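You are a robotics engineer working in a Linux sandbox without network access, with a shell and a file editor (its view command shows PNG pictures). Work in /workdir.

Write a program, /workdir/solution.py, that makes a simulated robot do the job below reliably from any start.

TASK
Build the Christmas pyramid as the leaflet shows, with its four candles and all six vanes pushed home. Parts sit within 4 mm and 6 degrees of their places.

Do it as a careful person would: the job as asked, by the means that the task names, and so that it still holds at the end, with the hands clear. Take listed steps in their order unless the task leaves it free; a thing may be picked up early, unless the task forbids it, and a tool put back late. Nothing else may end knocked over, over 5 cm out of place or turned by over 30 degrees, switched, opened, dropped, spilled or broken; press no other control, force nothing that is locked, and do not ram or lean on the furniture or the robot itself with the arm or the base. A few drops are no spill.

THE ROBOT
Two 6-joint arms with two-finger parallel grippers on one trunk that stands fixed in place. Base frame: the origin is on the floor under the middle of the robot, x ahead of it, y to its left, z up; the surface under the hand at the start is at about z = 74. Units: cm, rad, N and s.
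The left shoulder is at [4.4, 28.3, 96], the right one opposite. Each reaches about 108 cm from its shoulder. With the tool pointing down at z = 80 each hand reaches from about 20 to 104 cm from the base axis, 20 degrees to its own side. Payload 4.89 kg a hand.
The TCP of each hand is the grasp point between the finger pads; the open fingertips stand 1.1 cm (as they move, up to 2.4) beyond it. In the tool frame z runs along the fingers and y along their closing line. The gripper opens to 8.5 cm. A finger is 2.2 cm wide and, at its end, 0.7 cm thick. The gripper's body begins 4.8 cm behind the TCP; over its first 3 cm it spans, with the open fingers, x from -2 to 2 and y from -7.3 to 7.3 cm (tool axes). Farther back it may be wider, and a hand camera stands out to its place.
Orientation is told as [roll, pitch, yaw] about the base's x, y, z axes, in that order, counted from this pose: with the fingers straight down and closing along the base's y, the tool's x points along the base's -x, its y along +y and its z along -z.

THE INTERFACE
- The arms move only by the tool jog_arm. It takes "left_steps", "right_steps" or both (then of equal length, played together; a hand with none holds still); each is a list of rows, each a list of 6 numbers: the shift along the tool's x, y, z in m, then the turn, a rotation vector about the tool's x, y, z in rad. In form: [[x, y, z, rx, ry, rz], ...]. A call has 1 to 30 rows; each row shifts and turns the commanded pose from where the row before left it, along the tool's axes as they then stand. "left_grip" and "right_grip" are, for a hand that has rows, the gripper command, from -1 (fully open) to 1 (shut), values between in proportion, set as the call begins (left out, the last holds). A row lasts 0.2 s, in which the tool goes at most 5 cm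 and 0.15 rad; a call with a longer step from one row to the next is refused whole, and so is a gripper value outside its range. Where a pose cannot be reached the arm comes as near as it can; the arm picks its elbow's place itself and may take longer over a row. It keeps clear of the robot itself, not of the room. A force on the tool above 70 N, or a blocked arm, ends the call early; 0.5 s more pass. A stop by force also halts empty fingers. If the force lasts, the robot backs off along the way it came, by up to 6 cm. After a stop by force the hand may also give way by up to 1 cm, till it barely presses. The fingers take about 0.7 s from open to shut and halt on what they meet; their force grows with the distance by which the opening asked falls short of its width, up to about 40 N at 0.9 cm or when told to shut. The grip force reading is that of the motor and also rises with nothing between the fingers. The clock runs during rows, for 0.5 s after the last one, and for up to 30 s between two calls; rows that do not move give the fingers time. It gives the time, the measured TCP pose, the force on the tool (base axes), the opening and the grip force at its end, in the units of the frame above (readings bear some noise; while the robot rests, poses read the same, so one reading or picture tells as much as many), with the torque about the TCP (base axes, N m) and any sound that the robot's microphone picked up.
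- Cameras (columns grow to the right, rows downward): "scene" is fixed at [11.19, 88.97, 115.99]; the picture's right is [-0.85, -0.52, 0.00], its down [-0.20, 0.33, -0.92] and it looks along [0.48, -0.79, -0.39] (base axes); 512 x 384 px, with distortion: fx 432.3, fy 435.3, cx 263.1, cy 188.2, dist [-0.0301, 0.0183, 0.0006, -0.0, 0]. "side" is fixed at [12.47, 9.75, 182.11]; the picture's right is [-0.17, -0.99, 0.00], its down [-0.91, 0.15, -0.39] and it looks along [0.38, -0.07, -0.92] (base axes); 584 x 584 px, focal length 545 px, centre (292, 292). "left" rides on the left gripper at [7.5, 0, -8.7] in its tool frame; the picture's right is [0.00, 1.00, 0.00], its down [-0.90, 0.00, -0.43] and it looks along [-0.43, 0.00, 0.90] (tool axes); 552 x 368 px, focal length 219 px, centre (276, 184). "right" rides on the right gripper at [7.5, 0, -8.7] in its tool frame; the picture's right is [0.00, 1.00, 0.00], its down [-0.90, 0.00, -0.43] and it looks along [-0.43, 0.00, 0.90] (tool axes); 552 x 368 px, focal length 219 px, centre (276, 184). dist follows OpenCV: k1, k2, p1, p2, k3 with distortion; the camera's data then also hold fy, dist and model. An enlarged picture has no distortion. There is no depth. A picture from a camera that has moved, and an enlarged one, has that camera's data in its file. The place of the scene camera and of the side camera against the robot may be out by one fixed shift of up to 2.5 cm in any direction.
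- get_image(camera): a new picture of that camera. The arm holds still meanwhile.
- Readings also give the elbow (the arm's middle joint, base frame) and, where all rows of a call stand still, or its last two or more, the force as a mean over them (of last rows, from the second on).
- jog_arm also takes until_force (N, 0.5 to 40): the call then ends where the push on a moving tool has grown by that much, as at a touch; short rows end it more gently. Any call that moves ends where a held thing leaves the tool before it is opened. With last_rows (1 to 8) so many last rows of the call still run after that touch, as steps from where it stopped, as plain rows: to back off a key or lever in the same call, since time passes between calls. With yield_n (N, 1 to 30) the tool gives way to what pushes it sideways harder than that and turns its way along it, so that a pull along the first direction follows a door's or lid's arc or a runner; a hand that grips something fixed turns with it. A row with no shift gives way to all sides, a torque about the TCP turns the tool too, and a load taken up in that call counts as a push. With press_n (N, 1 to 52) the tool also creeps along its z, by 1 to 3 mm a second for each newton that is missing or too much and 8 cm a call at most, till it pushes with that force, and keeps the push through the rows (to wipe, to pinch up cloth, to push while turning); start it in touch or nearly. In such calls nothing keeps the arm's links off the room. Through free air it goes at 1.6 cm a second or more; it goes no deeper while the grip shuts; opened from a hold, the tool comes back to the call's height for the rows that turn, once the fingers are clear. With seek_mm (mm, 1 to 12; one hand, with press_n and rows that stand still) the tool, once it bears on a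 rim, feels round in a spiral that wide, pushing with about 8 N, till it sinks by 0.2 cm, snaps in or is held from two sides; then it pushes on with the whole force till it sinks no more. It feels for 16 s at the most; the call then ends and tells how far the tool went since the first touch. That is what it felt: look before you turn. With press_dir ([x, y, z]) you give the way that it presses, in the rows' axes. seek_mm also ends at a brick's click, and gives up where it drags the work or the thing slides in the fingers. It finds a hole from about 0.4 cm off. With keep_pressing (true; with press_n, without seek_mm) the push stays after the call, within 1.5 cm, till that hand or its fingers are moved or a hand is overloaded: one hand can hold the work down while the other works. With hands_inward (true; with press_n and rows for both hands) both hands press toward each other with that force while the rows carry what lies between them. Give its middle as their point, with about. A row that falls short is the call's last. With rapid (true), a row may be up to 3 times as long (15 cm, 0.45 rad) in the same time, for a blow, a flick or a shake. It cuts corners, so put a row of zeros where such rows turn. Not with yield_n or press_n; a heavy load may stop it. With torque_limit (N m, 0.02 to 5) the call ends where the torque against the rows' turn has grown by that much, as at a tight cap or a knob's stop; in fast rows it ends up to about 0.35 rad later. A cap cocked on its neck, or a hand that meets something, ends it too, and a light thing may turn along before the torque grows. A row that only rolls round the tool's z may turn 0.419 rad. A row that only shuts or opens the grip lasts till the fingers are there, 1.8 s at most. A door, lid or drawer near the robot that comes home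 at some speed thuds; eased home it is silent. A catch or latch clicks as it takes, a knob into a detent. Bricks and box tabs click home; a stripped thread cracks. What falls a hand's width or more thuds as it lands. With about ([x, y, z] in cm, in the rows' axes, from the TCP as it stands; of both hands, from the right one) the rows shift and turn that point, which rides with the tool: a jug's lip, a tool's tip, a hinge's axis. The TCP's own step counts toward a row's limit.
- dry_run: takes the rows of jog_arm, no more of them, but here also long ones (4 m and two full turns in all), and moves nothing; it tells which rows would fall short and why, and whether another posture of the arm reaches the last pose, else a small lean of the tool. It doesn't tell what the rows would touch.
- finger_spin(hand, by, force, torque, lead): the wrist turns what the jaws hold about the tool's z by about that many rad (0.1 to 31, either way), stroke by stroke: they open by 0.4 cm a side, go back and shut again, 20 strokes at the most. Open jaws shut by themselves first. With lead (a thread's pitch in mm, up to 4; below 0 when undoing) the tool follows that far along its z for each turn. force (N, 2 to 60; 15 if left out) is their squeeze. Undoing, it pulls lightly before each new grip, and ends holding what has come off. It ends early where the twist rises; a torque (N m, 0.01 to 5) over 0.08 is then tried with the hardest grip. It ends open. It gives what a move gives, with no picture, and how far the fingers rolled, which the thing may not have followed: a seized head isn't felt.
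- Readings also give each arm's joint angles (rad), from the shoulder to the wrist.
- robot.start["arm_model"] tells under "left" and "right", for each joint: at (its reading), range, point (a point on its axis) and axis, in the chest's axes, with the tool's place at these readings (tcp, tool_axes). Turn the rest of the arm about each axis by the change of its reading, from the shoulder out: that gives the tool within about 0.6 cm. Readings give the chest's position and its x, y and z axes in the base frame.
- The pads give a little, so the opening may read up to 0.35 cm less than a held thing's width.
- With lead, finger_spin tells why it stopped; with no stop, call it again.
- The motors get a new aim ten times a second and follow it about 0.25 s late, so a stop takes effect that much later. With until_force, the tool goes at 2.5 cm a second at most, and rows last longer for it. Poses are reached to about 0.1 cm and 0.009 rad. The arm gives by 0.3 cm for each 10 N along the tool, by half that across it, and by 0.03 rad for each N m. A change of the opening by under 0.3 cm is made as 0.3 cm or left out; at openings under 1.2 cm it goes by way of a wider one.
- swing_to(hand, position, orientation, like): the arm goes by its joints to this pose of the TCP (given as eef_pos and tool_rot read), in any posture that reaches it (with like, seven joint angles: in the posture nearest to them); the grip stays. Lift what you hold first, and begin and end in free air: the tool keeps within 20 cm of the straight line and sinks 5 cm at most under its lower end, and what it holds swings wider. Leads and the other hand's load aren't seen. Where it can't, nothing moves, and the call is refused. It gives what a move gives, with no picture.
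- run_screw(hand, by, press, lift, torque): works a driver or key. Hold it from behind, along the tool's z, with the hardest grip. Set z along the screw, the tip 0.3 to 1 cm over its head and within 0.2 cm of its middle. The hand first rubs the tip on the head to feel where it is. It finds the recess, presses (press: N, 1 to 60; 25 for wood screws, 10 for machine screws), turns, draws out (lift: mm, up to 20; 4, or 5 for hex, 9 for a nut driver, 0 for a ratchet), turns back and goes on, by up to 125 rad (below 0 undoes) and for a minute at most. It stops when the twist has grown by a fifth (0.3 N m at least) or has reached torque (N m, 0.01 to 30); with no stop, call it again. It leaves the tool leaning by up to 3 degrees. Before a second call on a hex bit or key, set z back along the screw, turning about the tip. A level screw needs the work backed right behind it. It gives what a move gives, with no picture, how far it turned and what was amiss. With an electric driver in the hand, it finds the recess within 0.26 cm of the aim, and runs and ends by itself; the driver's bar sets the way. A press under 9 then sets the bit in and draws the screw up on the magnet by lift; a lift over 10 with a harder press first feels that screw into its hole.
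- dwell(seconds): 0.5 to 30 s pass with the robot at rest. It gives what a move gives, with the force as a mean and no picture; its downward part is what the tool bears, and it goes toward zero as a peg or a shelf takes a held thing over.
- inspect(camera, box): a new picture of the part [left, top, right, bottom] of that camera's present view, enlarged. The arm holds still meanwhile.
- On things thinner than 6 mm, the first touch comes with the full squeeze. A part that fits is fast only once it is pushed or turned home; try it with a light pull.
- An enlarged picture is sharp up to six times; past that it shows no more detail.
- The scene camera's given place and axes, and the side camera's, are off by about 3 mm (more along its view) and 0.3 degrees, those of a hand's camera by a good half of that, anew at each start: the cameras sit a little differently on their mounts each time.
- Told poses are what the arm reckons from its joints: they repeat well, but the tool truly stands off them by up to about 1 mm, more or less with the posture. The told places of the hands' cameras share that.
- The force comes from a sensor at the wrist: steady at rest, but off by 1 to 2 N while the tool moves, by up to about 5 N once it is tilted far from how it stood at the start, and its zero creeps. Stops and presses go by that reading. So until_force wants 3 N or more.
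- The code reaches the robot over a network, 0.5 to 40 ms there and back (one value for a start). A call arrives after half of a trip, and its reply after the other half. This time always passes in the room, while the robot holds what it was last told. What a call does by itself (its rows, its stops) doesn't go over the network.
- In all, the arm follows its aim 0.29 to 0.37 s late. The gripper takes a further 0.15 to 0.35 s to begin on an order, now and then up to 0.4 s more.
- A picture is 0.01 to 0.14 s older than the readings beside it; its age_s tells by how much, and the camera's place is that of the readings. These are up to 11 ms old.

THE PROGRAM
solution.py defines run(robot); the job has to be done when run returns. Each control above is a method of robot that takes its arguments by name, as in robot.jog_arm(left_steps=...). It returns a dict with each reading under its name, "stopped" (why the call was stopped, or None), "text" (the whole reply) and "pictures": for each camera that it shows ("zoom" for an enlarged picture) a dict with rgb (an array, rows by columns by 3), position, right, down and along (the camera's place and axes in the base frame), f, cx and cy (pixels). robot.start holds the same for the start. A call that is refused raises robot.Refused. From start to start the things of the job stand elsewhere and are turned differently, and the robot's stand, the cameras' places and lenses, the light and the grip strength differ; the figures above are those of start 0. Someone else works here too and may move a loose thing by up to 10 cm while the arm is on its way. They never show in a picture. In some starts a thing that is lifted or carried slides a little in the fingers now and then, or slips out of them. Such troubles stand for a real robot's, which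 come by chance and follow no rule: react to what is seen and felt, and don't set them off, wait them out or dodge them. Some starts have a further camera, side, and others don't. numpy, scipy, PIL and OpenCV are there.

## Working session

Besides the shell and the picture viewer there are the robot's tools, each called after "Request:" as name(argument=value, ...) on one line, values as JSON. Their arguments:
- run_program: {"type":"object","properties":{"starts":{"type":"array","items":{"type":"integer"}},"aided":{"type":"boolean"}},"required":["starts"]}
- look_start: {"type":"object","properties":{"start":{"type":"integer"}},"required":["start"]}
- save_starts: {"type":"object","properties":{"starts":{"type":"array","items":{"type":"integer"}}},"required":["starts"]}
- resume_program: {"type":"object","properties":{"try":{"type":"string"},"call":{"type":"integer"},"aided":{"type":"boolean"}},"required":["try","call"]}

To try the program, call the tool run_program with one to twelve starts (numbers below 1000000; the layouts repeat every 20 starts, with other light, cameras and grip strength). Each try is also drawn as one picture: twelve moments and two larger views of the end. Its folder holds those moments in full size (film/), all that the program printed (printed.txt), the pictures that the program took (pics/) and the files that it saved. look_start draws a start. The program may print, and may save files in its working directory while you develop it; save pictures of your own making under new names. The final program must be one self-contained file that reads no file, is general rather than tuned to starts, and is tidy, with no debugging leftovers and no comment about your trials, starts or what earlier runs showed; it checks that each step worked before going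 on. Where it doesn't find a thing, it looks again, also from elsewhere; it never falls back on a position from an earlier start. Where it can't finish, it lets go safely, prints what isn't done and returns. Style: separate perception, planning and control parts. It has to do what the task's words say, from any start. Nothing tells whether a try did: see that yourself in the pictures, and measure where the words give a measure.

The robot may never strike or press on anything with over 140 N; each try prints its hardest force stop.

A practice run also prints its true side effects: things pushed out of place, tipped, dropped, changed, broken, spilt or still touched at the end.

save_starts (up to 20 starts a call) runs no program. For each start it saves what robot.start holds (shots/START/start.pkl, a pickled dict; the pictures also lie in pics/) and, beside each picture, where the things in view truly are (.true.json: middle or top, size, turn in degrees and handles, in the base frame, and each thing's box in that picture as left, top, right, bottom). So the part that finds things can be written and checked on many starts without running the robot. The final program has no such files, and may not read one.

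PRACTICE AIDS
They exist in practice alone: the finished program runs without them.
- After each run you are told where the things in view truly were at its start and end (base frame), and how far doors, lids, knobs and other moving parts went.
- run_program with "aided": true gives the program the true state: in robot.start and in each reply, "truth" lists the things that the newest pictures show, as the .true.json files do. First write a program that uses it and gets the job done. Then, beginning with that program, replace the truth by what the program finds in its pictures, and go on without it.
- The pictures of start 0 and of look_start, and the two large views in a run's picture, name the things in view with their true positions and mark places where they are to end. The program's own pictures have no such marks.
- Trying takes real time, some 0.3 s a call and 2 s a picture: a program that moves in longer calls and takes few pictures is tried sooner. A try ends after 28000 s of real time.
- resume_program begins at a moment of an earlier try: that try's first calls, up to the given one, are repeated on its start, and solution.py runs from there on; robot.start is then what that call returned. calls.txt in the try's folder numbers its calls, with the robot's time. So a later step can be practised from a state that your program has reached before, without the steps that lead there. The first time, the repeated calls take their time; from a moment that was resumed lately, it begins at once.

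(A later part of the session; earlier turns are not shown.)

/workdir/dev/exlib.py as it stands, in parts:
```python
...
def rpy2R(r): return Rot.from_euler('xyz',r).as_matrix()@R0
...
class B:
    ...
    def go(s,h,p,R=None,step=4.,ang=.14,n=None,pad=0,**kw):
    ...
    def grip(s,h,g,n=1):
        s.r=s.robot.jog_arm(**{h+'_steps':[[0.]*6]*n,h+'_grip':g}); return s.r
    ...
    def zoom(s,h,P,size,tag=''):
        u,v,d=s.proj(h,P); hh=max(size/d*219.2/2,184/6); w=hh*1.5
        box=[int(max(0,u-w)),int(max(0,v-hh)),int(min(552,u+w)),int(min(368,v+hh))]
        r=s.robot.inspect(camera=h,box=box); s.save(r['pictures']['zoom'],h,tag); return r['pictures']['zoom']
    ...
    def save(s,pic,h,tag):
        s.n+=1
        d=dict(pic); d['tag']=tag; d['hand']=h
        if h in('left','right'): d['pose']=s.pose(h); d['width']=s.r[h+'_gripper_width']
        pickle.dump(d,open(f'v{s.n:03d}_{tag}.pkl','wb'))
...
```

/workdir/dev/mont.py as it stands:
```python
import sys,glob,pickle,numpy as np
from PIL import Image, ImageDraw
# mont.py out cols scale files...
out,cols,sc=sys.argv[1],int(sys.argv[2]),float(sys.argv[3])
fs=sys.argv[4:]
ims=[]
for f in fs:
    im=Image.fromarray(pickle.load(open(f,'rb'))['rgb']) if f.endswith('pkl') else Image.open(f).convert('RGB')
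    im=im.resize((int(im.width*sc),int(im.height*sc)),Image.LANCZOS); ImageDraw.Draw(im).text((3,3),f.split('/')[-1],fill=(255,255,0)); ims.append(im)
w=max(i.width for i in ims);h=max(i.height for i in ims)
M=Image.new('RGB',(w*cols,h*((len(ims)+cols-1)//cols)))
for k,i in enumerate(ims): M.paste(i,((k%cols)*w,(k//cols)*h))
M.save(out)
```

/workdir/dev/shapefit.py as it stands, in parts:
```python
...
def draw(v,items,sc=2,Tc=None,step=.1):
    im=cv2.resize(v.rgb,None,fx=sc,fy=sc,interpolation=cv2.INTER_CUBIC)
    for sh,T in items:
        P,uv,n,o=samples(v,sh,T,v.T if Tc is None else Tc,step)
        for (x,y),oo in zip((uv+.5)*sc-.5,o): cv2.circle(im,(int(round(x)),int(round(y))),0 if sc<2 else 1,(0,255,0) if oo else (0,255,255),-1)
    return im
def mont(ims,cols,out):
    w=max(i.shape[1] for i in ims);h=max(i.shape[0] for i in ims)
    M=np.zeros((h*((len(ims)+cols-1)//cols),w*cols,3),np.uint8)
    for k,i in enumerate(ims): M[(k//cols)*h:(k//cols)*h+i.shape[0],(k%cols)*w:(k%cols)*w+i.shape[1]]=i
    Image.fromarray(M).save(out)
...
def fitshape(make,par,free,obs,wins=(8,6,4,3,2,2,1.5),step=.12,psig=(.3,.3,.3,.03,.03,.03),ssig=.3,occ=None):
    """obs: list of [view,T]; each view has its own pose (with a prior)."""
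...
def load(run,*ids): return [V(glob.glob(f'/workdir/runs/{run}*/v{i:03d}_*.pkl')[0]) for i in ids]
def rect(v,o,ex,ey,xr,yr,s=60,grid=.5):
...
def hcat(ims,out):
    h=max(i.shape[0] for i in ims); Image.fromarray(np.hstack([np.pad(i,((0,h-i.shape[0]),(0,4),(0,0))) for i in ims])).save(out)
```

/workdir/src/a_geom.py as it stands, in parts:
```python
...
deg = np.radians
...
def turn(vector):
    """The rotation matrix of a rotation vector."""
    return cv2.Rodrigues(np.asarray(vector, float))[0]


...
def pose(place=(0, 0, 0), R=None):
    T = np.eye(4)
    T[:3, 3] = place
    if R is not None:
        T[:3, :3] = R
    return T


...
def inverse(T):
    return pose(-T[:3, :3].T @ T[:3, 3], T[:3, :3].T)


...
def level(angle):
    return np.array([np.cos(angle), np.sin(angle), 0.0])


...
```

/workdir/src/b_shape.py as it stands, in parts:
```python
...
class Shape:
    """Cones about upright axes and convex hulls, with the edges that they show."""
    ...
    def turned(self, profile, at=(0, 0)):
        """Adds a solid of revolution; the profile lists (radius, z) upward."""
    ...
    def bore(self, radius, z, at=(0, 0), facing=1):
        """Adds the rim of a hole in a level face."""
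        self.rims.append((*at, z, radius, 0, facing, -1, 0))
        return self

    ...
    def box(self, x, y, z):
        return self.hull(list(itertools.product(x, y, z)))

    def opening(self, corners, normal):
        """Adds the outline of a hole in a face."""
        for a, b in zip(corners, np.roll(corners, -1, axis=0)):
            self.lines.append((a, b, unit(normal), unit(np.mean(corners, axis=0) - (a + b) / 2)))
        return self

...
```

View /workdir/tmp/a.png

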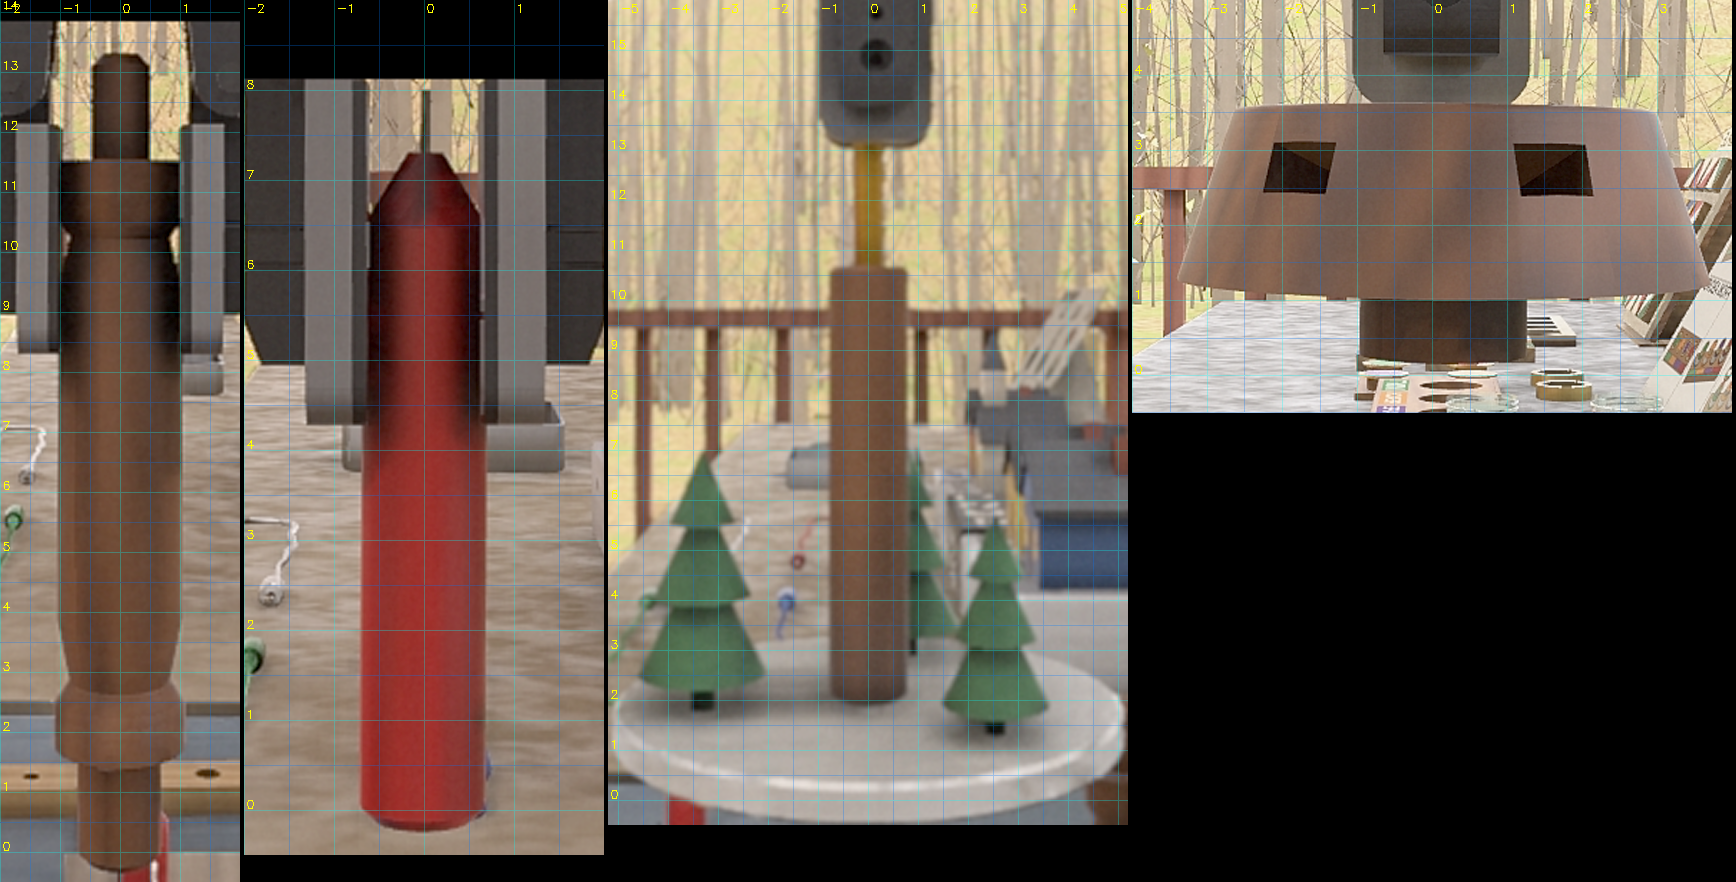

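View /workdir/tmp/b.png

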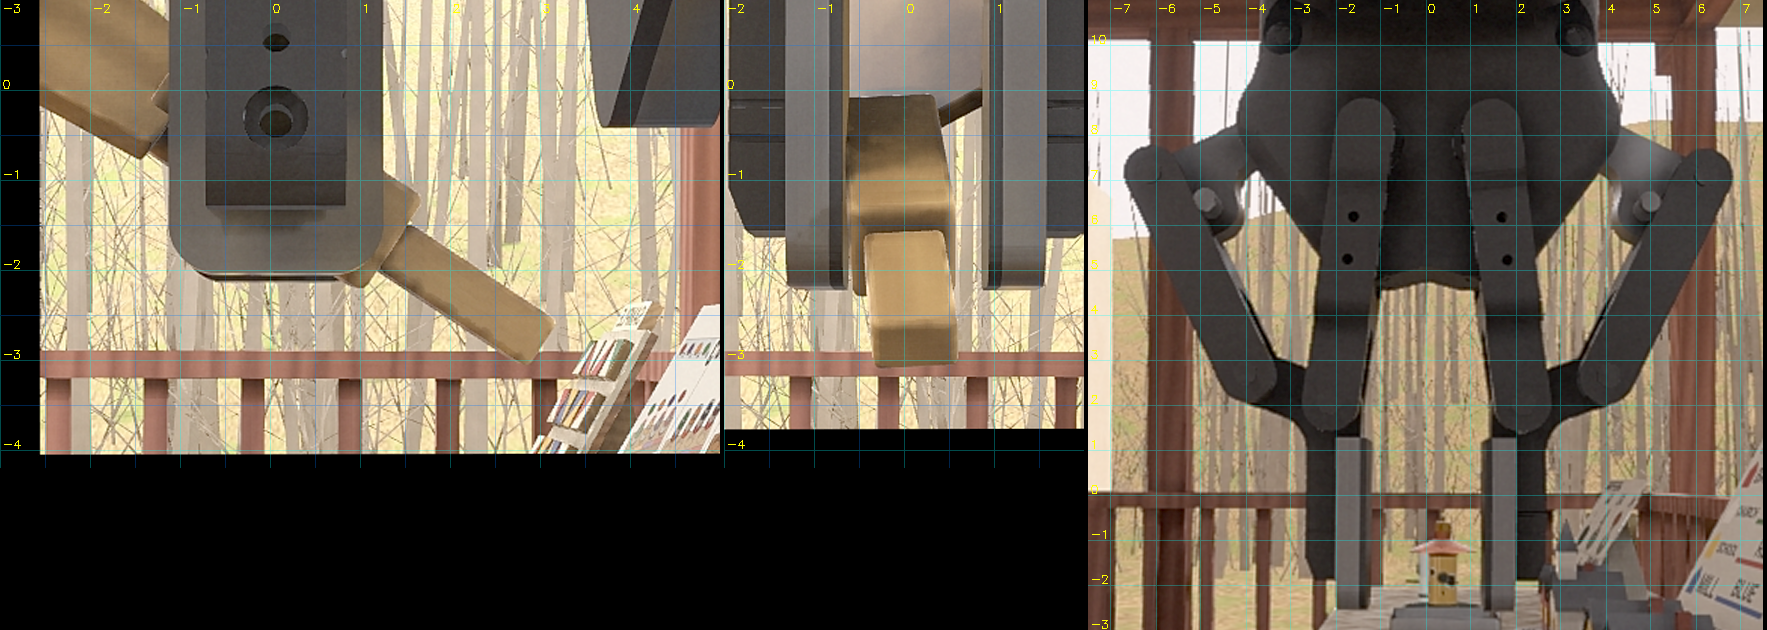

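```bash
cd /workdir; cat > dev/m_parts.py <<'EOF'
exec(open('/workdir/dev/shapefit.py').read())
ims=[]
def pads(v,T=None,w=None):
    return ()
# pillar
def pillar(p):
    return Shape().turned([(p['r0']-.12,0),(p['r0'],.12),(p['r0'],p['z1']),(p['rc'],p['z1']),(p['rc'],p['z2']),(p['rn'],p['z3']),(p['rb'],p['z4']),(p['rb'],p['z5']),(p['rn2'],p['z6']),(p['rc2'],p['z7']),(p['rc2'],p['z8']),(p['r1'],p['z8']),(p['r1'],p['z9']),(p['r2'],p['L'])])
par=dict(r0=.68,z1=1.55,rc=1.08,z2=2.5,rn=.85,z3=2.9,rb=1.03,z4=4.6,z5=9.4,rn2=.82,z6=10.4,rc2=1.05,z7=10.8,z8=11.7,r1=.47,z9=13.25,r2=.3,L=13.5)
obs=[[v,pose([46.93,8.02,100.04-11])] for v in load('004',9,10,11)]+[[v,pose([60.8,22.9,74.6])] for v in load('003',20)]+[[v,pose([61,16.4,74.6])] for v in load('003',20)]
fitshape(pillar,par,[],obs,wins=(8,6,4),psig=(.15,.15,.15,.01,.01,.001))
par=fitshape(pillar,par,[k for k in par if k!='L'],obs,wins=(4,3,3,2,2,2),psig=(.15,.15,.15,.01,.01,.001),ssig=.1)
ims+=[draw(v,[(pillar(par),T)],1) for v,T in obs[:4]]
def hub(p):
    s=Shape().turned([(1.1,0),(1.1,p['z0']),(p['R'],p['z0']),(p['R2'],p['z1']),(p['rk'],p['z1']),(p['rk'],p['z2']),(p['rt'],p['L'])])
    k=(p['R2']-p['R'])/(p['z1']-p['z0'])
    for i in range(6):
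        c=[]
        for y,z in((-1,p['sa']),(1,p['sa']),(1,p['sb']),(-1,p['sb'])):
            r=p['R']+k*(z-p['z0']); y=y*p['sw']; c.append([np.sqrt(r*r-y*y)+.02,y,z])
        R=turn(Z*i*np.pi/3); s.opening(np.array(c)@R.T,R@[1,0,-k])
    return s
par=dict(z0=.9,R=3.45,R2=2.8,z1=3.3,rk=.72,z2=5.1,rt=.45,L=5.4,sa=2.15,sb=2.75,sw=.48)
obs=[[v,pose([37.4,-30.7,74.8],turn(Z*deg(148)))] for v in load('003',6,7,8,9)]+[[v,pose([47.1,-10,100-5.45],turn(Z*deg(-175)))] for v in load('005',7)]
fitshape(hub,par,[],obs,wins=(16,12,8,6,4),psig=(.15,.15,.15,.005,.005,.05))
par=fitshape(hub,par,[k for k in par if k!='L'],obs,wins=(8,6,4,3,3,2,2,2),psig=(.15,.15,.1,.005,.005,.05),ssig=.1)
ims+=[draw(v,[(hub(par),T)],1) for v,T in obs[1:]]
def beam(p):
    s=Shape().box((-9.5,9.5),(-p['w'],p['w']),(0,p['h'])).bore(p['rc'],p['h'])
    for a in(-1,1): s.bore(p['re'],p['h'],(a*p['px'],0))
    return s
par=dict(w=1.4,h=1.2,rc=.36,re=.53,px=7.5)
obs=[[v,pose([43.1,47.1,74],turn(Z*deg(3)))] for v in load('003',15,16)]
fitshape(beam,par,[],obs,wins=(8,6,4)); par=fitshape(beam,par,list(par),obs,wins=(3,2,2,2))
def candle(p): return Shape().turned([(p['r']-.1,0),(p['r'],.1),(p['r'],p['z1']),(p['rt'],p['z2']),(.05,p['z2']),(.05,p['L'])])
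par=dict(r=.68,z1=6.6,rt=.2,z2=7.4,L=8.1)
obs=[[v,pose([47.09,7.97,99.91-7])] for v in load('004',14,15,16)]
fitshape(candle,par,[],obs,wins=(8,6,4),psig=(.15,.15,.15,.01,.01,.001)); par=fitshape(candle,par,['r','z1','rt','L'],obs,wins=(3,2,2,2),psig=(.15,.15,.15,.01,.01,.001))
mont(ims,4,'/workdir/tmp/a.png')
v10,v11,v12,v13,v14=load('003',10,11,12,13,14)
az=deg(104);e=deg(15); ax=np.array([np.cos(az)*np.cos(e),np.sin(az)*np.cos(e),np.sin(e)]); ay=level(az+np.pi/2); azz=np.cross(ax,ay)
t1,t5=load('005',1,5)
hcat([rect(v11,[51.9,-24.6,78],ax,ay,(-5,7),(-3,3),60),rect(t1,[51.5,41,76.1],level(deg(174)),level(deg(264)),(-5.5,5.5),(-5.5,5.5),40),rect(t5,[46.94,10.03,108.96-15.47],X,Z,(-5.2,5.2),(-.5,8),50)],'/workdir/tmp/b.png')
EOF
python3 dev/m_parts.py
```

```text
fit ['0.84/0.44', '0.65/0.51', '0.62/0.56', '0.78/0.49', '0.78/0.50']
{}
v009_pillar.pkl [46.91  8.16 88.98] [0.1 0.1 0. ]
v010_pillar.pkl [46.92  7.84 89.14] [0.9 0.  0. ]
v011_pillar.pkl [46.9   8.   88.97] [-0.4  0.2 -0. ]
v020_pillar.pkl [60.81 22.94 74.57] [ 0.2 -0.2 -0. ]
v020_pillar.pkl [61.24 16.4  74.54] [-0.4 -1.4  0. ]
fit ['0.89/0.37', '0.76/0.43', '0.88/0.49', '0.82/0.43', '0.83/0.43']
{'r0': (0.682, 0.006), 'z1': (1.485, 0.019), 'rc': (1.067, 0.005), 'z2': (2.543, 0.029), 'rn': (0.858, 0.007), 'z3': (2.938, 0.03), 'rb': (1.027, 0.003), 'z4': (4.211, 0.054), 'z5': (9.374, 0.048), 'rn2': (0.84, 0.008), 'z6': (10.446, 0.023), 'rc2': (1.066, 0.005), 'z7': (10.795, 0.023), 'z8': (11.714, 0.011), 'r1': (0.487, 0.003), 'z9': (13.308, 0.018), 'r2': (0.301, 0.018)}
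v009_pillar.pkl [46.91  8.23 88.96] [0.1 0.1 0. ]
v010_pillar.pkl [46.92  7.88 89.13] [1.1 0.  0. ]
v011_pillar.pkl [46.9   8.   88.96] [-0.6  0.2 -0. ]
v020_pillar.pkl [60.9  22.93 74.5 ] [ 0.1 -0.2 -0. ]
v020_pillar.pkl [61.36 16.36 74.44] [-0.4 -1.4  0. ]
fit ['0.46/0.58', '0.20/0.68', '0.45/0.57', '0.44/0.60', '0.34/0.53']
{}
v006_hub.pkl [ 37.39 -30.72  74.33] [  0.6  -1.1 147.9]
v007_hub.pkl [ 37.31 -30.68  74.59] [ -0.   -0.4 147.9]
v008_hub.pkl [ 37.54 -30.89  74.33] [ -0.5  -1.3 148.2]
v009_hub.pkl [ 37.36 -30.99  74.32] [ -1.   -1.  147.9]
v007_hub.pkl [ 47.14 -10.16  94.52] [-2.200e+00  1.000e-01 -1.751e+02]
fit ['0.90/0.44', '0.92/0.27', '0.90/0.39', '0.92/0.40', '0.64/0.50']
{'z0': (0.994, 0.008), 'R': (3.489, 0.007), 'R2': (2.777, 0.006), 'z1': (3.225, 0.009), 'rk': (0.75, 0.002), 'z2': (5.142, 0.015), 'rt': (0.506, 0.017), 'sa': (2.151, 0.009), 'sb': (2.757, 0.01), 'sw': (0.477, 0.002)}
v006_hub.pkl [ 37.43 -30.71  74.38] [  0.2  -0.6 148. ]
v007_hub.pkl [ 37.31 -30.69  74.4 ] [ -0.   -0.2 147.9]
v008_hub.pkl [ 37.52 -30.88  74.42] [ -0.3  -0.9 148. ]
v009_hub.pkl [ 37.38 -30.96  74.41] [ -0.7  -0.5 148. ]
v007_hub.pkl [47.14 -9.83 94.58] [-1.000e+00 -1.000e-01 -1.749e+02]
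fit ['1.00/0.30', '1.00/0.19']
{}
v015_beam.pkl [43.11 47.18 73.79] [0.1 0.3 3. ]
v016_beam.pkl [43.2  47.29 73.83] [0.1 0.2 2.9]
fit ['1.00/0.13', '1.00/0.19']
{'w': (1.41, 0.002), 'h': (1.179, 0.009), 'rc': (0.348, 0.007), 're': (0.538, 0.004), 'px': (7.503, 0.007)}
v015_beam.pkl [43.11 47.18 73.79] [0.1 0.3 3. ]
v016_beam.pkl [43.2  47.29 73.85] [-0.4  0.2  2.9]
fit ['0.91/0.48', '0.95/0.33', '0.79/0.45']
{}
v014_candle.pkl [47.06  8.09 92.92] [-0.1  0.3 -0. ]
v015_candle.pkl [47.07  7.8  93.01] [0.2 0.3 0. ]
v016_candle.pkl [47.07  8.14 92.92] [-0.4  0.3 -0. ]
fit ['0.91/0.35', '0.94/0.28', '0.83/0.46']
{'r': (0.686, 0.002), 'z1': (6.586, 0.02), 'rt': (0.195, 0.01), 'L': (8.103, 0.01)}
v014_candle.pkl [47.06  8.11 92.92] [-0.1  0.3 -0. ]
v015_candle.pkl [47.07  7.87 92.99] [0.2 0.2 0. ]
v016_candle.pkl [47.06  8.17 92.92] [-0.6  0.3 -0. ]
```

View /workdir/tmp/a.png

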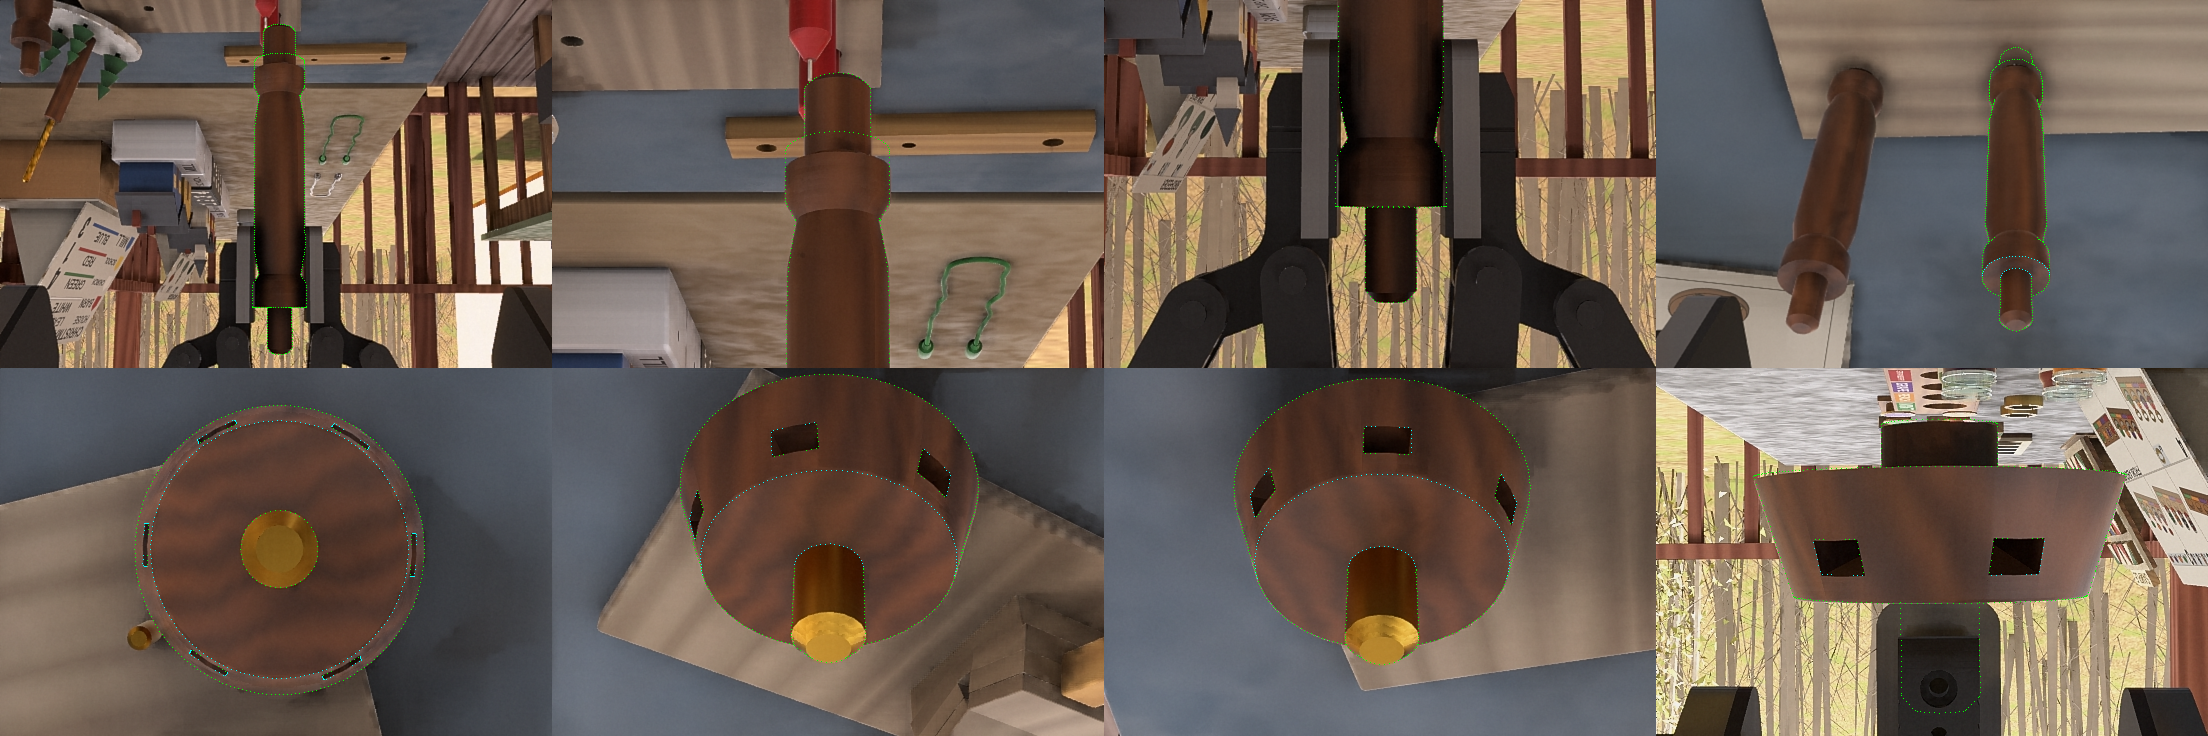

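View /workdir/tmp/b.png

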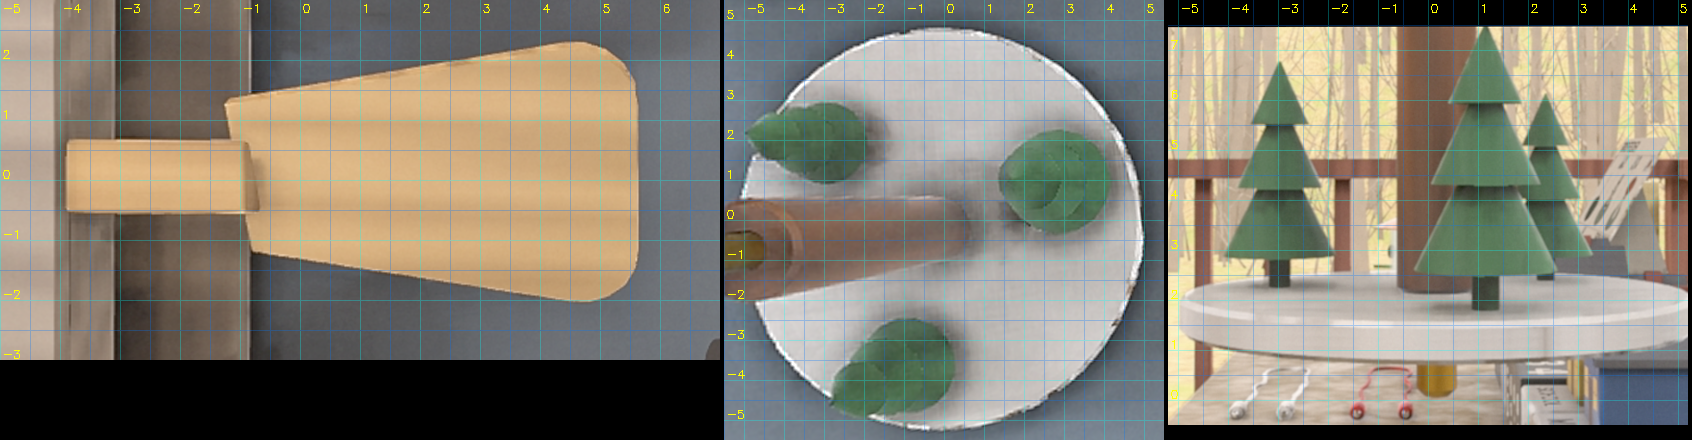

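```bash
cd /workdir; cat > dev/chk.py <<'EOF'
exec(open('/workdir/dev/shapefit.py').read())
R0=np.diag([-1.,1,-1])
ims=[]
for i in range(20):
    d=pickle.load(open(f'shots/{i}/start.pkl','rb'))
    for h in('left','right'):
        p=d['pictures'][h]; T=pose(d[h+'_eef_pos'],Rotation.from_euler('xyz',d[h+'_tool_rot']).as_matrix()@R0)
        M=inverse(T)@pose(p['position'],np.c_[p['right'],p['down'],p['along']])
        if i<4: print(i,h,np.round(M[:3,3],2),np.round(M[:3,2],4),np.round(M[:3,0],4),p['age_s'])
        ims.append(p['rgb'][:250])
mont([cv2.resize(i,None,fx=.6,fy=.6,interpolation=cv2.INTER_AREA) for i in ims[:36]],6,'tmp/a.png')
EOF
python3 dev/chk.py
```

```text
0 left [ 7.5   0.02 -8.81] [-4.302e-01  2.000e-04  9.027e-01] [-7.e-04  1.e+00 -5.e-04] 0.026
0 right [ 7.48  0.02 -8.69] [-4.293e-01 -8.000e-04  9.032e-01] [-1.e-03  1.e+00  4.e-04] 0.026
1 left [ 7.54 -0.02 -8.79] [-0.4308  0.0011  0.9024] [ 1.6e-03  1.0e+00 -4.0e-04] 0.094
1 right [ 7.51  0.01 -8.73] [-4.295e-01  8.000e-04  9.031e-01] [ 1.7e-03  1.0e+00 -1.0e-04] 0.105
2 left [ 7.53  0.03 -8.78] [-4.309e-01  9.000e-04  9.024e-01] [ 4.e-04  1.e+00 -8.e-04] 0.036
2 right [ 7.49  0.02 -8.74] [-0.4299  0.0011  0.9028] [ 1.5e-03  1.0e+00 -5.0e-04] 0.033
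3 left [ 7.48 -0.03 -8.81] [-4.302e-01 -3.000e-04  9.028e-01] [1.e-04 1.e+00 4.e-04] 0.041
3 right [ 7.48 -0.03 -8.72] [-0.4296  0.      0.903 ] [-1.e-03  1.e+00 -5.e-04] 0.027
```

View /workdir/tmp/a.png

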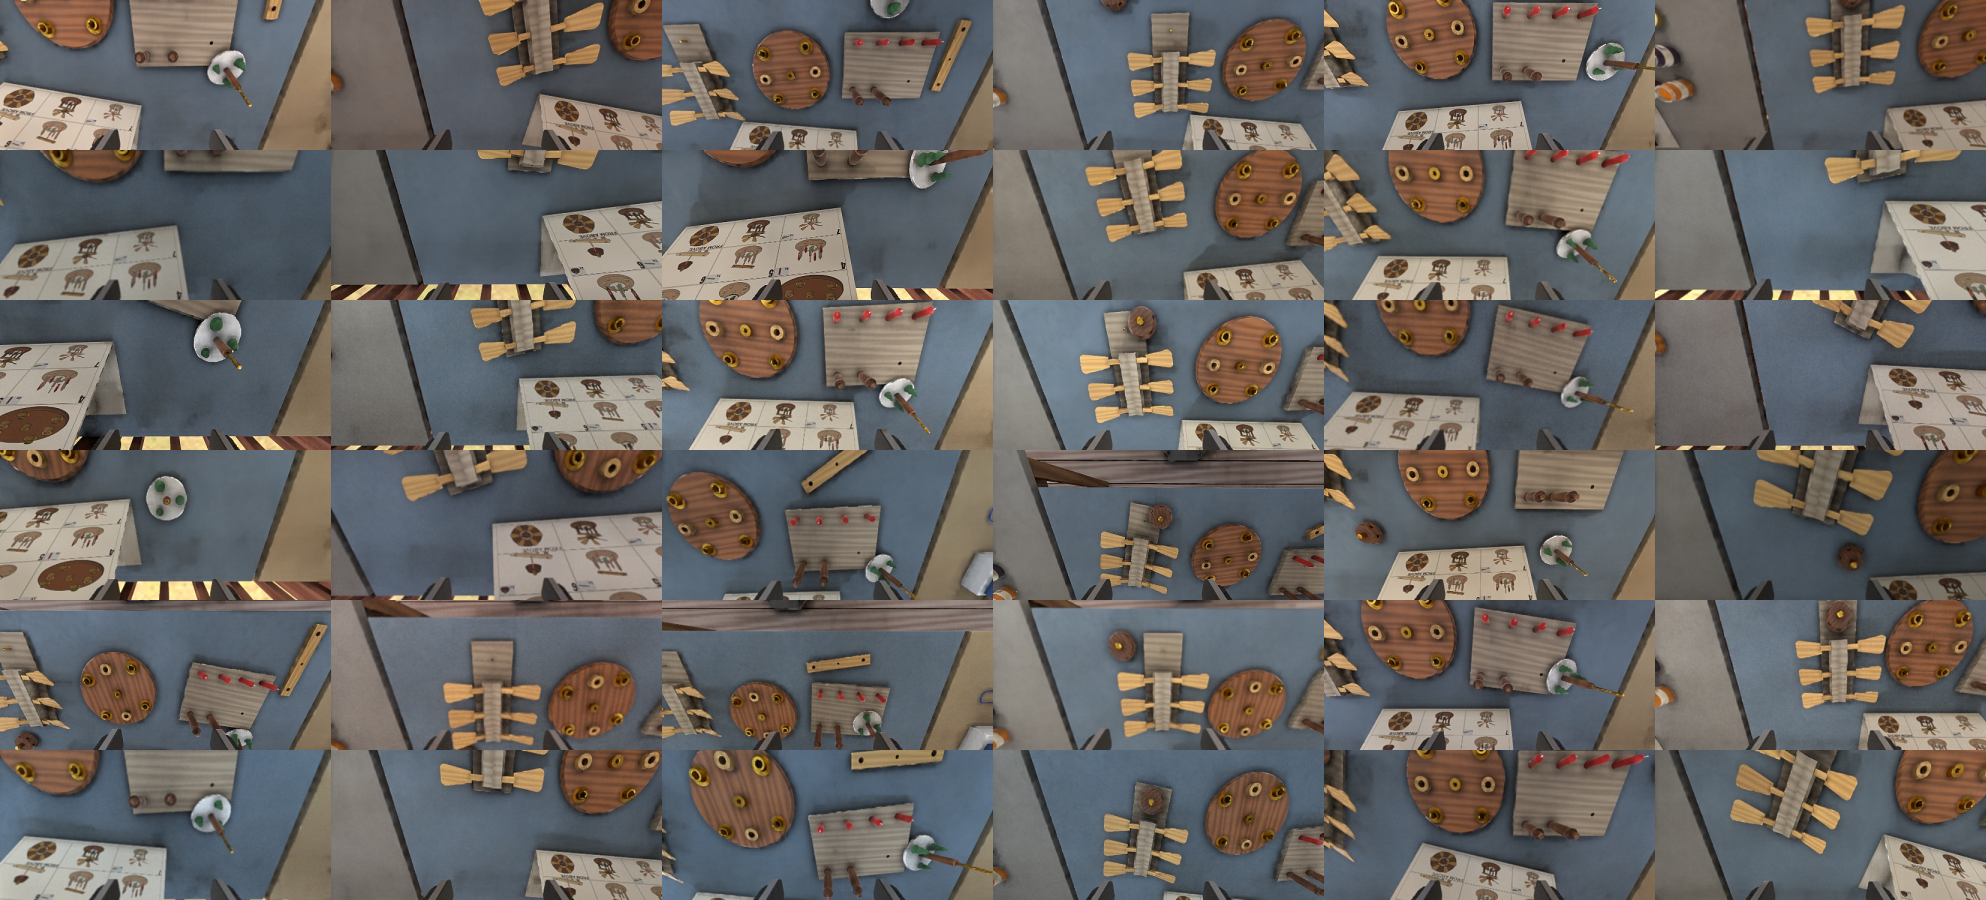

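```bash
cd /workdir; cat > dev/ex5.py <<'EOF'
def G(w): return float(np.clip(1-2*w/8.5,-1,1))
def run(robot):
    b=B(robot); t=time.time()
    D=lambda yaw,pitch=0: rpy2R([0,np.radians(pitch),np.radians(yaw)])
    def box(h,bx,tag):
        r=robot.inspect(camera=h,box=bx); b.save(r['pictures']['zoom'],h,tag)
    home={'left':[46,27,113],'right':[46,-22,113]}
    for h in home:
        q,Q=b.pose(h); b.go(h,[q[0],q[1],113],step=5)
        for pitch in(-8,20):
            b.go(h,home[h],D(0,pitch),step=5,pad=1)
            box(h,[0,0,368,245],'survey'); box(h,[184,0,552,245],'survey')
    print('survey',time.time()-t)
    base=np.array([x for x in robot.start['truth'] if x['name']=='pyramid base'][0]['centre']) if isinstance(robot.start['truth'],list) else np.array([x for x in robot.start['truth']['things'] if x['name']=='pyramid base'][0]['centre'])
    if os.getcwd().endswith('start0') or os.getcwd().endswith('start13'):
      for h,o,s in(('left','right',1),('right','left',-1)):
        b.go(o,[40,-s*42,113],D(0),step=5)
        for yaw in(-90,0,90):
            R=D(yaw); p=base+[0,0,20]+R[:,0]*4.5
            b.go(h,p,R,step=5,pad=1); b.zoom(h,base,25,'cal')
        for w in(8.5,5,1.5):
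            b.grip(h,G(w)); box(h,[156,180,396,340],f'fing')
        b.grip(h,-1)
        b.go(h,[40,s*42,113],D(0),step=5)
    print(time.time()-t)
EOF
cat dev/exlib.py dev/ex5.py > solution.py
```

```text
(no output)
```

Request:
run_program(starts=[0,13,9,12,4,10], aided=true)

```text
start 0: the program ran to its end; ended at 48 s after 44 calls; force stops 0; side effects: none; picture: runs/007_start0/film.png
truly, at the start (base frame, cm): pyramid base middle [47.8, -2.6, 75.7], turned -86.0 degrees; pyramid turntable middle [66.8, 38.4, 82.2], turned 115.0 degrees; turned pillar middle [60.8, 22.9, 81.3], turned -179.0 degrees; turned pillar middle [61.0, 16.4, 81.3], turned -179.0 degrees; thin candle middle [47.5, 34.6, 78.3], turned -179.0 degrees; thin candle middle [47.7, 28.4, 78.3], turned -179.0 degrees; thin candle middle [47.8, 22.2, 78.3], turned -179.0 degrees; thin candle middle [48.0, 16.0, 78.3], turned -179.0 degrees; cross beam middle [43.1, 47.1, 74.6], turned 3.0 degrees; rotor hub middle [37.4, -30.7, 77.5], turned 148.0 degrees; rotor vane middle [44.9, -26.4, 78.0], turned 104.0 degrees; rotor vane middle [51.9, -24.6, 78.0], turned 104.0 degrees; rotor vane middle [58.9, -22.9, 78.0], turned 104.0 degrees; rotor vane middle [47.8, -38.0, 78.0], turned -76.0 degrees; rotor vane middle [54.8, -36.3, 78.0], turned -76.0 degrees; rotor vane middle [61.8, -34.6, 78.0], turned -76.0 degrees
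truly, at the end (base frame, cm): pyramid base middle [47.8, -2.6, 75.7], turned -86.0 degrees; pyramid turntable middle [66.8, 38.4, 82.2], turned 115.0 degrees; turned pillar middle [60.8, 22.9, 81.3], turned -179.0 degrees; turned pillar middle [61.0, 16.4, 81.3], turned -179.0 degrees; thin candle middle [47.5, 34.6, 78.3], turned -179.0 degrees; thin candle middle [47.7, 28.4, 78.3], turned -179.0 degrees; thin candle middle [47.8, 22.2, 78.3], turned -179.0 degrees; thin candle middle [48.0, 16.0, 78.3], turned -179.0 degrees; cross beam middle [43.1, 47.1, 74.6], turned 3.0 degrees; rotor hub middle [37.4, -30.7, 77.5], turned 148.0 degrees; rotor vane middle [44.9, -26.4, 78.0], turned 104.0 degrees; rotor vane middle [51.9, -24.6, 78.0], turned 104.0 degrees; rotor vane middle [58.9, -22.9, 78.0], turned 104.0 degrees; rotor vane middle [47.8, -38.0, 78.0], turned -76.0 degrees; rotor vane middle [54.8, -36.3, 78.0], turned -76.0 degrees; rotor vane middle [61.8, -34.6, 78.0], turned -76.0 degrees
survey 9.636414289474487
off left [-0.16 -0.11 -0.05] 0.009
39.73434782028198

start 13: the program ran to its end; ended at 50 s after 44 calls; force stops 0; side effects: none; picture: runs/007_start13/film.png
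truly, at the start (base frame, cm): pyramid base middle [68.9, 6.5, 75.7], turned -174.0 degrees; pyramid turntable middle [71.7, 43.3, 83.0], turned 176.0 degrees; turned pillar middle [73.4, 32.7, 81.3], turned 176.0 degrees; turned pillar middle [73.0, 26.2, 81.3], turned 176.0 degrees; thin candle middle [61.3, 45.5, 78.3], turned 176.0 degrees; thin candle middle [60.9, 39.3, 78.3], turned 176.0 degrees; thin candle middle [60.4, 33.2, 78.3], turned 176.0 degrees; thin candle middle [60.0, 27.0, 78.3], turned 176.0 degrees; cross beam middle [51.6, 32.3, 74.6], turned -82.0 degrees; rotor hub middle [51.3, -30.6, 76.7], turned -96.0 degrees; rotor vane middle [59.5, -14.0, 78.0], turned 90.0 degrees; rotor vane middle [66.7, -14.0, 78.0], turned 90.0 degrees; rotor vane middle [73.9, -14.0, 78.0], turned 90.0 degrees; rotor vane middle [59.5, -26.0, 78.0], turned -90.0 degrees; rotor vane middle [66.7, -26.0, 78.0], turned -90.0 degrees; rotor vane middle [73.9, -26.0, 78.0], turned -90.0 degrees
truly, at the end (base frame, cm): pyramid base middle [68.9, 6.5, 75.7], turned -174.0 degrees; pyramid turntable middle [71.7, 43.3, 83.0], turned 176.0 degrees; turned pillar middle [73.4, 32.7, 81.3], turned 176.0 degrees; turned pillar middle [73.0, 26.2, 81.3], turned 176.0 degrees; thin candle middle [61.3, 45.5, 78.3], turned 176.0 degrees; thin candle middle [60.9, 39.3, 78.3], turned 176.0 degrees; thin candle middle [60.4, 33.2, 78.3], turned 176.0 degrees; thin candle middle [60.0, 27.0, 78.3], turned 176.0 degrees; cross beam middle [51.6, 32.3, 74.6], turned -82.0 degrees; rotor hub middle [51.3, -30.6, 76.7], turned -96.0 degrees; rotor vane middle [59.5, -14.0, 78.0], turned 90.0 degrees; rotor vane middle [66.7, -14.0, 78.0], turned 90.0 degrees; rotor vane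 middle [73.9, -14.0, 78.0], turned 90.0 degrees; rotor vane middle [59.5, -26.0, 78.0], turned -90.0 degrees; rotor vane middle [66.7, -26.0, 78.0], turned -90.0 degrees; rotor vane middle [73.9, -26.0, 78.0], turned -90.0 degrees
survey 9.637728929519653
off left [-0.28 -0.17 -0.12] 0.011
off right [-0.29  0.08 -0.11] 0.006
off right [-0.07  0.15 -0.09] 0.003
39.486902952194214

start 9: the program ran to its end; ended at 10 s after 14 calls; force stops 0; side effects: none; picture: runs/007_start9/film.png
truly, at the start (base frame, cm): pyramid base middle [48.2, 5.0, 75.7], turned -2.0 degrees; pyramid turntable middle [64.0, 33.0, 82.4], turned -172.0 degrees; turned pillar middle [47.3, 29.8, 81.3], turned -177.0 degrees; turned pillar middle [47.7, 23.3, 81.3], turned -177.0 degrees; thin candle middle [33.7, 41.1, 78.3], turned -177.0 degrees; thin candle middle [34.0, 34.9, 78.3], turned -177.0 degrees; thin candle middle [34.4, 28.7, 78.3], turned -177.0 degrees; thin candle middle [34.7, 22.5, 78.3], turned -177.0 degrees; cross beam middle [26.2, 32.8, 74.6], turned -99.0 degrees; rotor hub middle [25.6, 10.2, 76.7], turned 122.0 degrees; rotor vane middle [41.1, -21.6, 78.0], turned 105.0 degrees; rotor vane middle [48.0, -19.7, 78.0], turned 105.0 degrees; rotor vane middle [55.0, -17.8, 78.0], turned 105.0 degrees; rotor vane middle [44.2, -33.1, 78.0], turned -75.0 degrees; rotor vane middle [51.2, -31.3, 78.0], turned -75.0 degrees; rotor vane middle [58.1, -29.4, 78.0], turned -75.0 degrees
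truly, at the end (base frame, cm): pyramid base middle [48.2, 5.0, 75.7], turned -2.0 degrees; pyramid turntable middle [64.0, 33.0, 82.4], turned -172.0 degrees; turned pillar middle [47.3, 29.8, 81.3], turned -177.0 degrees; turned pillar middle [47.7, 23.3, 81.3], turned -177.0 degrees; thin candle middle [33.7, 41.1, 78.3], turned -177.0 degrees; thin candle middle [34.0, 34.9, 78.3], turned -177.0 degrees; thin candle middle [34.4, 28.7, 78.3], turned -177.0 degrees; thin candle middle [34.7, 22.5, 78.3], turned -177.0 degrees; cross beam middle [26.2, 32.8, 74.6], turned -99.0 degrees; rotor hub middle [25.6, 10.2, 76.7], turned 122.0 degrees; rotor vane middle [41.1, -21.6, 78.0], turned 105.0 degrees; rotor vane middle [48.0, -19.7, 78.0], turned 105.0 degrees; rotor vane middle [55.0, -17.8, 78.0], turned 105.0 degrees; rotor vane middle [44.2, -33.1, 78.0], turned -75.0 degrees; rotor vane middle [51.2, -31.3, 78.0], turned -75.0 degrees; rotor vane middle [58.1, -29.4, 78.0], turned -75.0 degrees
survey 9.663956880569458
9.664016246795654

start 12: the program ran to its end; ended at 9 s after 14 calls; force stops 0; side effects: none; picture: runs/007_start12/film.png
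truly, at the start (base frame, cm): pyramid base middle [64.2, 4.2, 75.7], turned -165.0 degrees; pyramid turntable middle [83.2, 44.1, 82.1], turned -160.0 degrees; turned pillar middle [72.0, 33.2, 81.3], turned 171.0 degrees; turned pillar middle [71.0, 26.8, 81.3], turned 171.0 degrees; thin candle middle [60.9, 47.1, 78.3], turned 171.0 degrees; thin candle middle [60.0, 40.9, 78.3], turned 171.0 degrees; thin candle middle [59.1, 34.8, 78.3], turned 171.0 degrees; thin candle middle [58.1, 28.7, 78.3], turned 171.0 degrees; cross beam middle [55.7, 57.5, 74.6], turned 173.0 degrees; rotor hub middle [83.1, -32.8, 76.7], turned -164.0 degrees; rotor vane middle [59.1, -17.8, 78.0], turned 90.0 degrees; rotor vane middle [66.3, -17.8, 78.0], turned 90.0 degrees; rotor vane middle [73.5, -17.8, 78.0], turned 90.0 degrees; rotor vane middle [59.0, -29.8, 78.0], turned -90.0 degrees; rotor vane middle [66.2, -29.8, 78.0], turned -90.0 degrees; rotor vane middle [73.4, -29.8, 78.0], turned -90.0 degrees
truly, at the end (base frame, cm): pyramid base middle [64.2, 4.2, 75.7], turned -165.0 degrees; pyramid turntable middle [83.2, 44.1, 82.1], turned -160.0 degrees; turned pillar middle [72.0, 33.2, 81.3], turned 171.0 degrees; turned pillar middle [71.0, 26.8, 81.3], turned 171.0 degrees; thin candle middle [60.9, 47.1, 78.3], turned 171.0 degrees; thin candle middle [60.0, 40.9, 78.3], turned 171.0 degrees; thin candle middle [59.1, 34.8, 78.3], turned 171.0 degrees; thin candle middle [58.1, 28.7, 78.3], turned 171.0 degrees; cross beam middle [55.7, 57.5, 74.6], turned 173.0 degrees; rotor hub middle [83.1, -32.8, 76.7], turned -164.0 degrees; rotor vane middle [59.1, -17.8, 78.0], turned 90.0 degrees; rotor vane middle [66.3, -17.8, 78.0], turned 90.0 degrees; rotor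 vane middle [73.5, -17.8, 78.0], turned 90.0 degrees; rotor vane middle [59.0, -29.8, 78.0], turned -90.0 degrees; rotor vane middle [66.2, -29.8, 78.0], turned -90.0 degrees; rotor vane middle [73.4, -29.8, 78.0], turned -90.0 degrees
survey 9.249313592910767
9.249376773834229

start 4: the program ran to its end; ended at 9 s after 14 calls; force stops 0; side effects: none; picture: runs/007_start4/film.png
truly, at the start (base frame, cm): pyramid base middle [44.1, 6.0, 75.7], turned 90.0 degrees; pyramid turntable middle [55.0, 49.1, 82.3], turned -110.0 degrees; turned pillar middle [55.0, 30.3, 81.3], turned -179.0 degrees; turned pillar middle [55.2, 23.8, 81.3], turned -179.0 degrees; thin candle middle [41.7, 42.0, 78.3], turned -179.0 degrees; thin candle middle [41.9, 35.8, 78.3], turned -179.0 degrees; thin candle middle [42.0, 29.6, 78.3], turned -179.0 degrees; thin candle middle [42.2, 23.4, 78.3], turned -179.0 degrees; cross beam middle [23.3, 39.9, 74.6], turned 101.0 degrees; rotor hub middle [25.3, -11.1, 76.7], turned 78.0 degrees; rotor vane middle [36.0, -22.9, 78.0], turned 100.0 degrees; rotor vane middle [43.1, -21.6, 78.0], turned 100.0 degrees; rotor vane middle [50.2, -20.3, 78.0], turned 100.0 degrees; rotor vane middle [38.2, -34.6, 78.0], turned -80.0 degrees; rotor vane middle [45.3, -33.4, 78.0], turned -80.0 degrees; rotor vane middle [52.3, -32.1, 78.0], turned -80.0 degrees
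truly, at the end (base frame, cm): pyramid base middle [44.1, 6.0, 75.7], turned 90.0 degrees; pyramid turntable middle [55.0, 49.1, 82.3], turned -110.0 degrees; turned pillar middle [55.0, 30.3, 81.3], turned -179.0 degrees; turned pillar middle [55.2, 23.8, 81.3], turned -179.0 degrees; thin candle middle [41.7, 42.0, 78.3], turned -179.0 degrees; thin candle middle [41.9, 35.8, 78.3], turned -179.0 degrees; thin candle middle [42.0, 29.6, 78.3], turned -179.0 degrees; thin candle middle [42.2, 23.4, 78.3], turned -179.0 degrees; cross beam middle [23.3, 39.9, 74.6], turned 101.0 degrees; rotor hub middle [25.3, -11.1, 76.7], turned 78.0 degrees; rotor vane middle [36.0, -22.9, 78.0], turned 100.0 degrees; rotor vane middle [43.1, -21.6, 78.0], turned 100.0 degrees; rotor vane middle [50.2, -20.3, 78.0], turned 100.0 degrees; rotor vane middle [38.2, -34.6, 78.0], turned -80.0 degrees; rotor vane middle [45.3, -33.4, 78.0], turned -80.0 degrees; rotor vane middle [52.3, -32.1, 78.0], turned -80.0 degrees
survey 8.897301197052002
8.897356033325195

start 10: the program ran to its end; ended at 9 s after 14 calls; force stops 0; side effects: none; picture: runs/007_start10/film.png
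truly, at the start (base frame, cm): pyramid base middle [64.6, 5.5, 75.7], turned -77.0 degrees; pyramid turntable middle [79.5, 55.2, 82.1], turned -7.0 degrees; turned pillar middle [76.6, 35.6, 81.3], turned -177.0 degrees; turned pillar middle [76.9, 29.1, 81.3], turned -177.0 degrees; thin candle middle [63.1, 47.0, 78.3], turned -177.0 degrees; thin candle middle [63.3, 40.8, 78.3], turned -177.0 degrees; thin candle middle [63.6, 34.6, 78.3], turned -177.0 degrees; thin candle middle [63.9, 28.4, 78.3], turned -177.0 degrees; cross beam middle [51.5, 38.7, 74.6], turned -58.0 degrees; rotor hub middle [50.8, -17.2, 77.5], turned -122.0 degrees; rotor vane middle [60.0, -17.4, 78.0], turned 79.0 degrees; rotor vane middle [67.0, -18.8, 78.0], turned 79.0 degrees; rotor vane middle [74.1, -20.2, 78.0], turned 79.0 degrees; rotor vane middle [57.6, -29.1, 78.0], turned -101.0 degrees; rotor vane middle [64.7, -30.5, 78.0], turned -101.0 degrees; rotor vane middle [71.7, -32.0, 78.0], turned -101.0 degrees
truly, at the end (base frame, cm): pyramid base middle [64.6, 5.5, 75.7], turned -77.0 degrees; pyramid turntable middle [79.5, 55.2, 82.1], turned -7.0 degrees; turned pillar middle [76.6, 35.6, 81.3], turned -177.0 degrees; turned pillar middle [76.9, 29.1, 81.3], turned -177.0 degrees; thin candle middle [63.1, 47.0, 78.3], turned -177.0 degrees; thin candle middle [63.3, 40.8, 78.3], turned -177.0 degrees; thin candle middle [63.6, 34.6, 78.3], turned -177.0 degrees; thin candle middle [63.9, 28.4, 78.3], turned -177.0 degrees; cross beam middle [51.5, 38.7, 74.6], turned -58.0 degrees; rotor hub middle [50.8, -17.2, 77.5], turned -122.0 degrees; rotor vane middle [60.0, -17.4, 78.0], turned 79.0 degrees; rotor vane middle [67.0, -18.8, 78.0], turned 79.0 degrees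; rotor vane middle [74.1, -20.2, 78.0], turned 79.0 degrees; rotor vane middle [57.6, -29.1, 78.0], turned -101.0 degrees; rotor vane middle [64.7, -30.5, 78.0], turned -101.0 degrees; rotor vane middle [71.7, -32.0, 78.0], turned -101.0 degrees
survey 9.45925259590149
9.459317684173584
```

```bash
ls /workdir/runs
```

```text
002_start0
003_start0
004_start0
005_start2
006_start0
007_start0
007_start10
007_start12
007_start13
007_start4
007_start9
```

```bash
cd /workdir; python3 dev/mont.py tmp/a.png 4 0.85 runs/007_start0/v00[1-8]*.pkl runs/007_start0/v01[1-4]*.pkl
```

```text
(no output)
```

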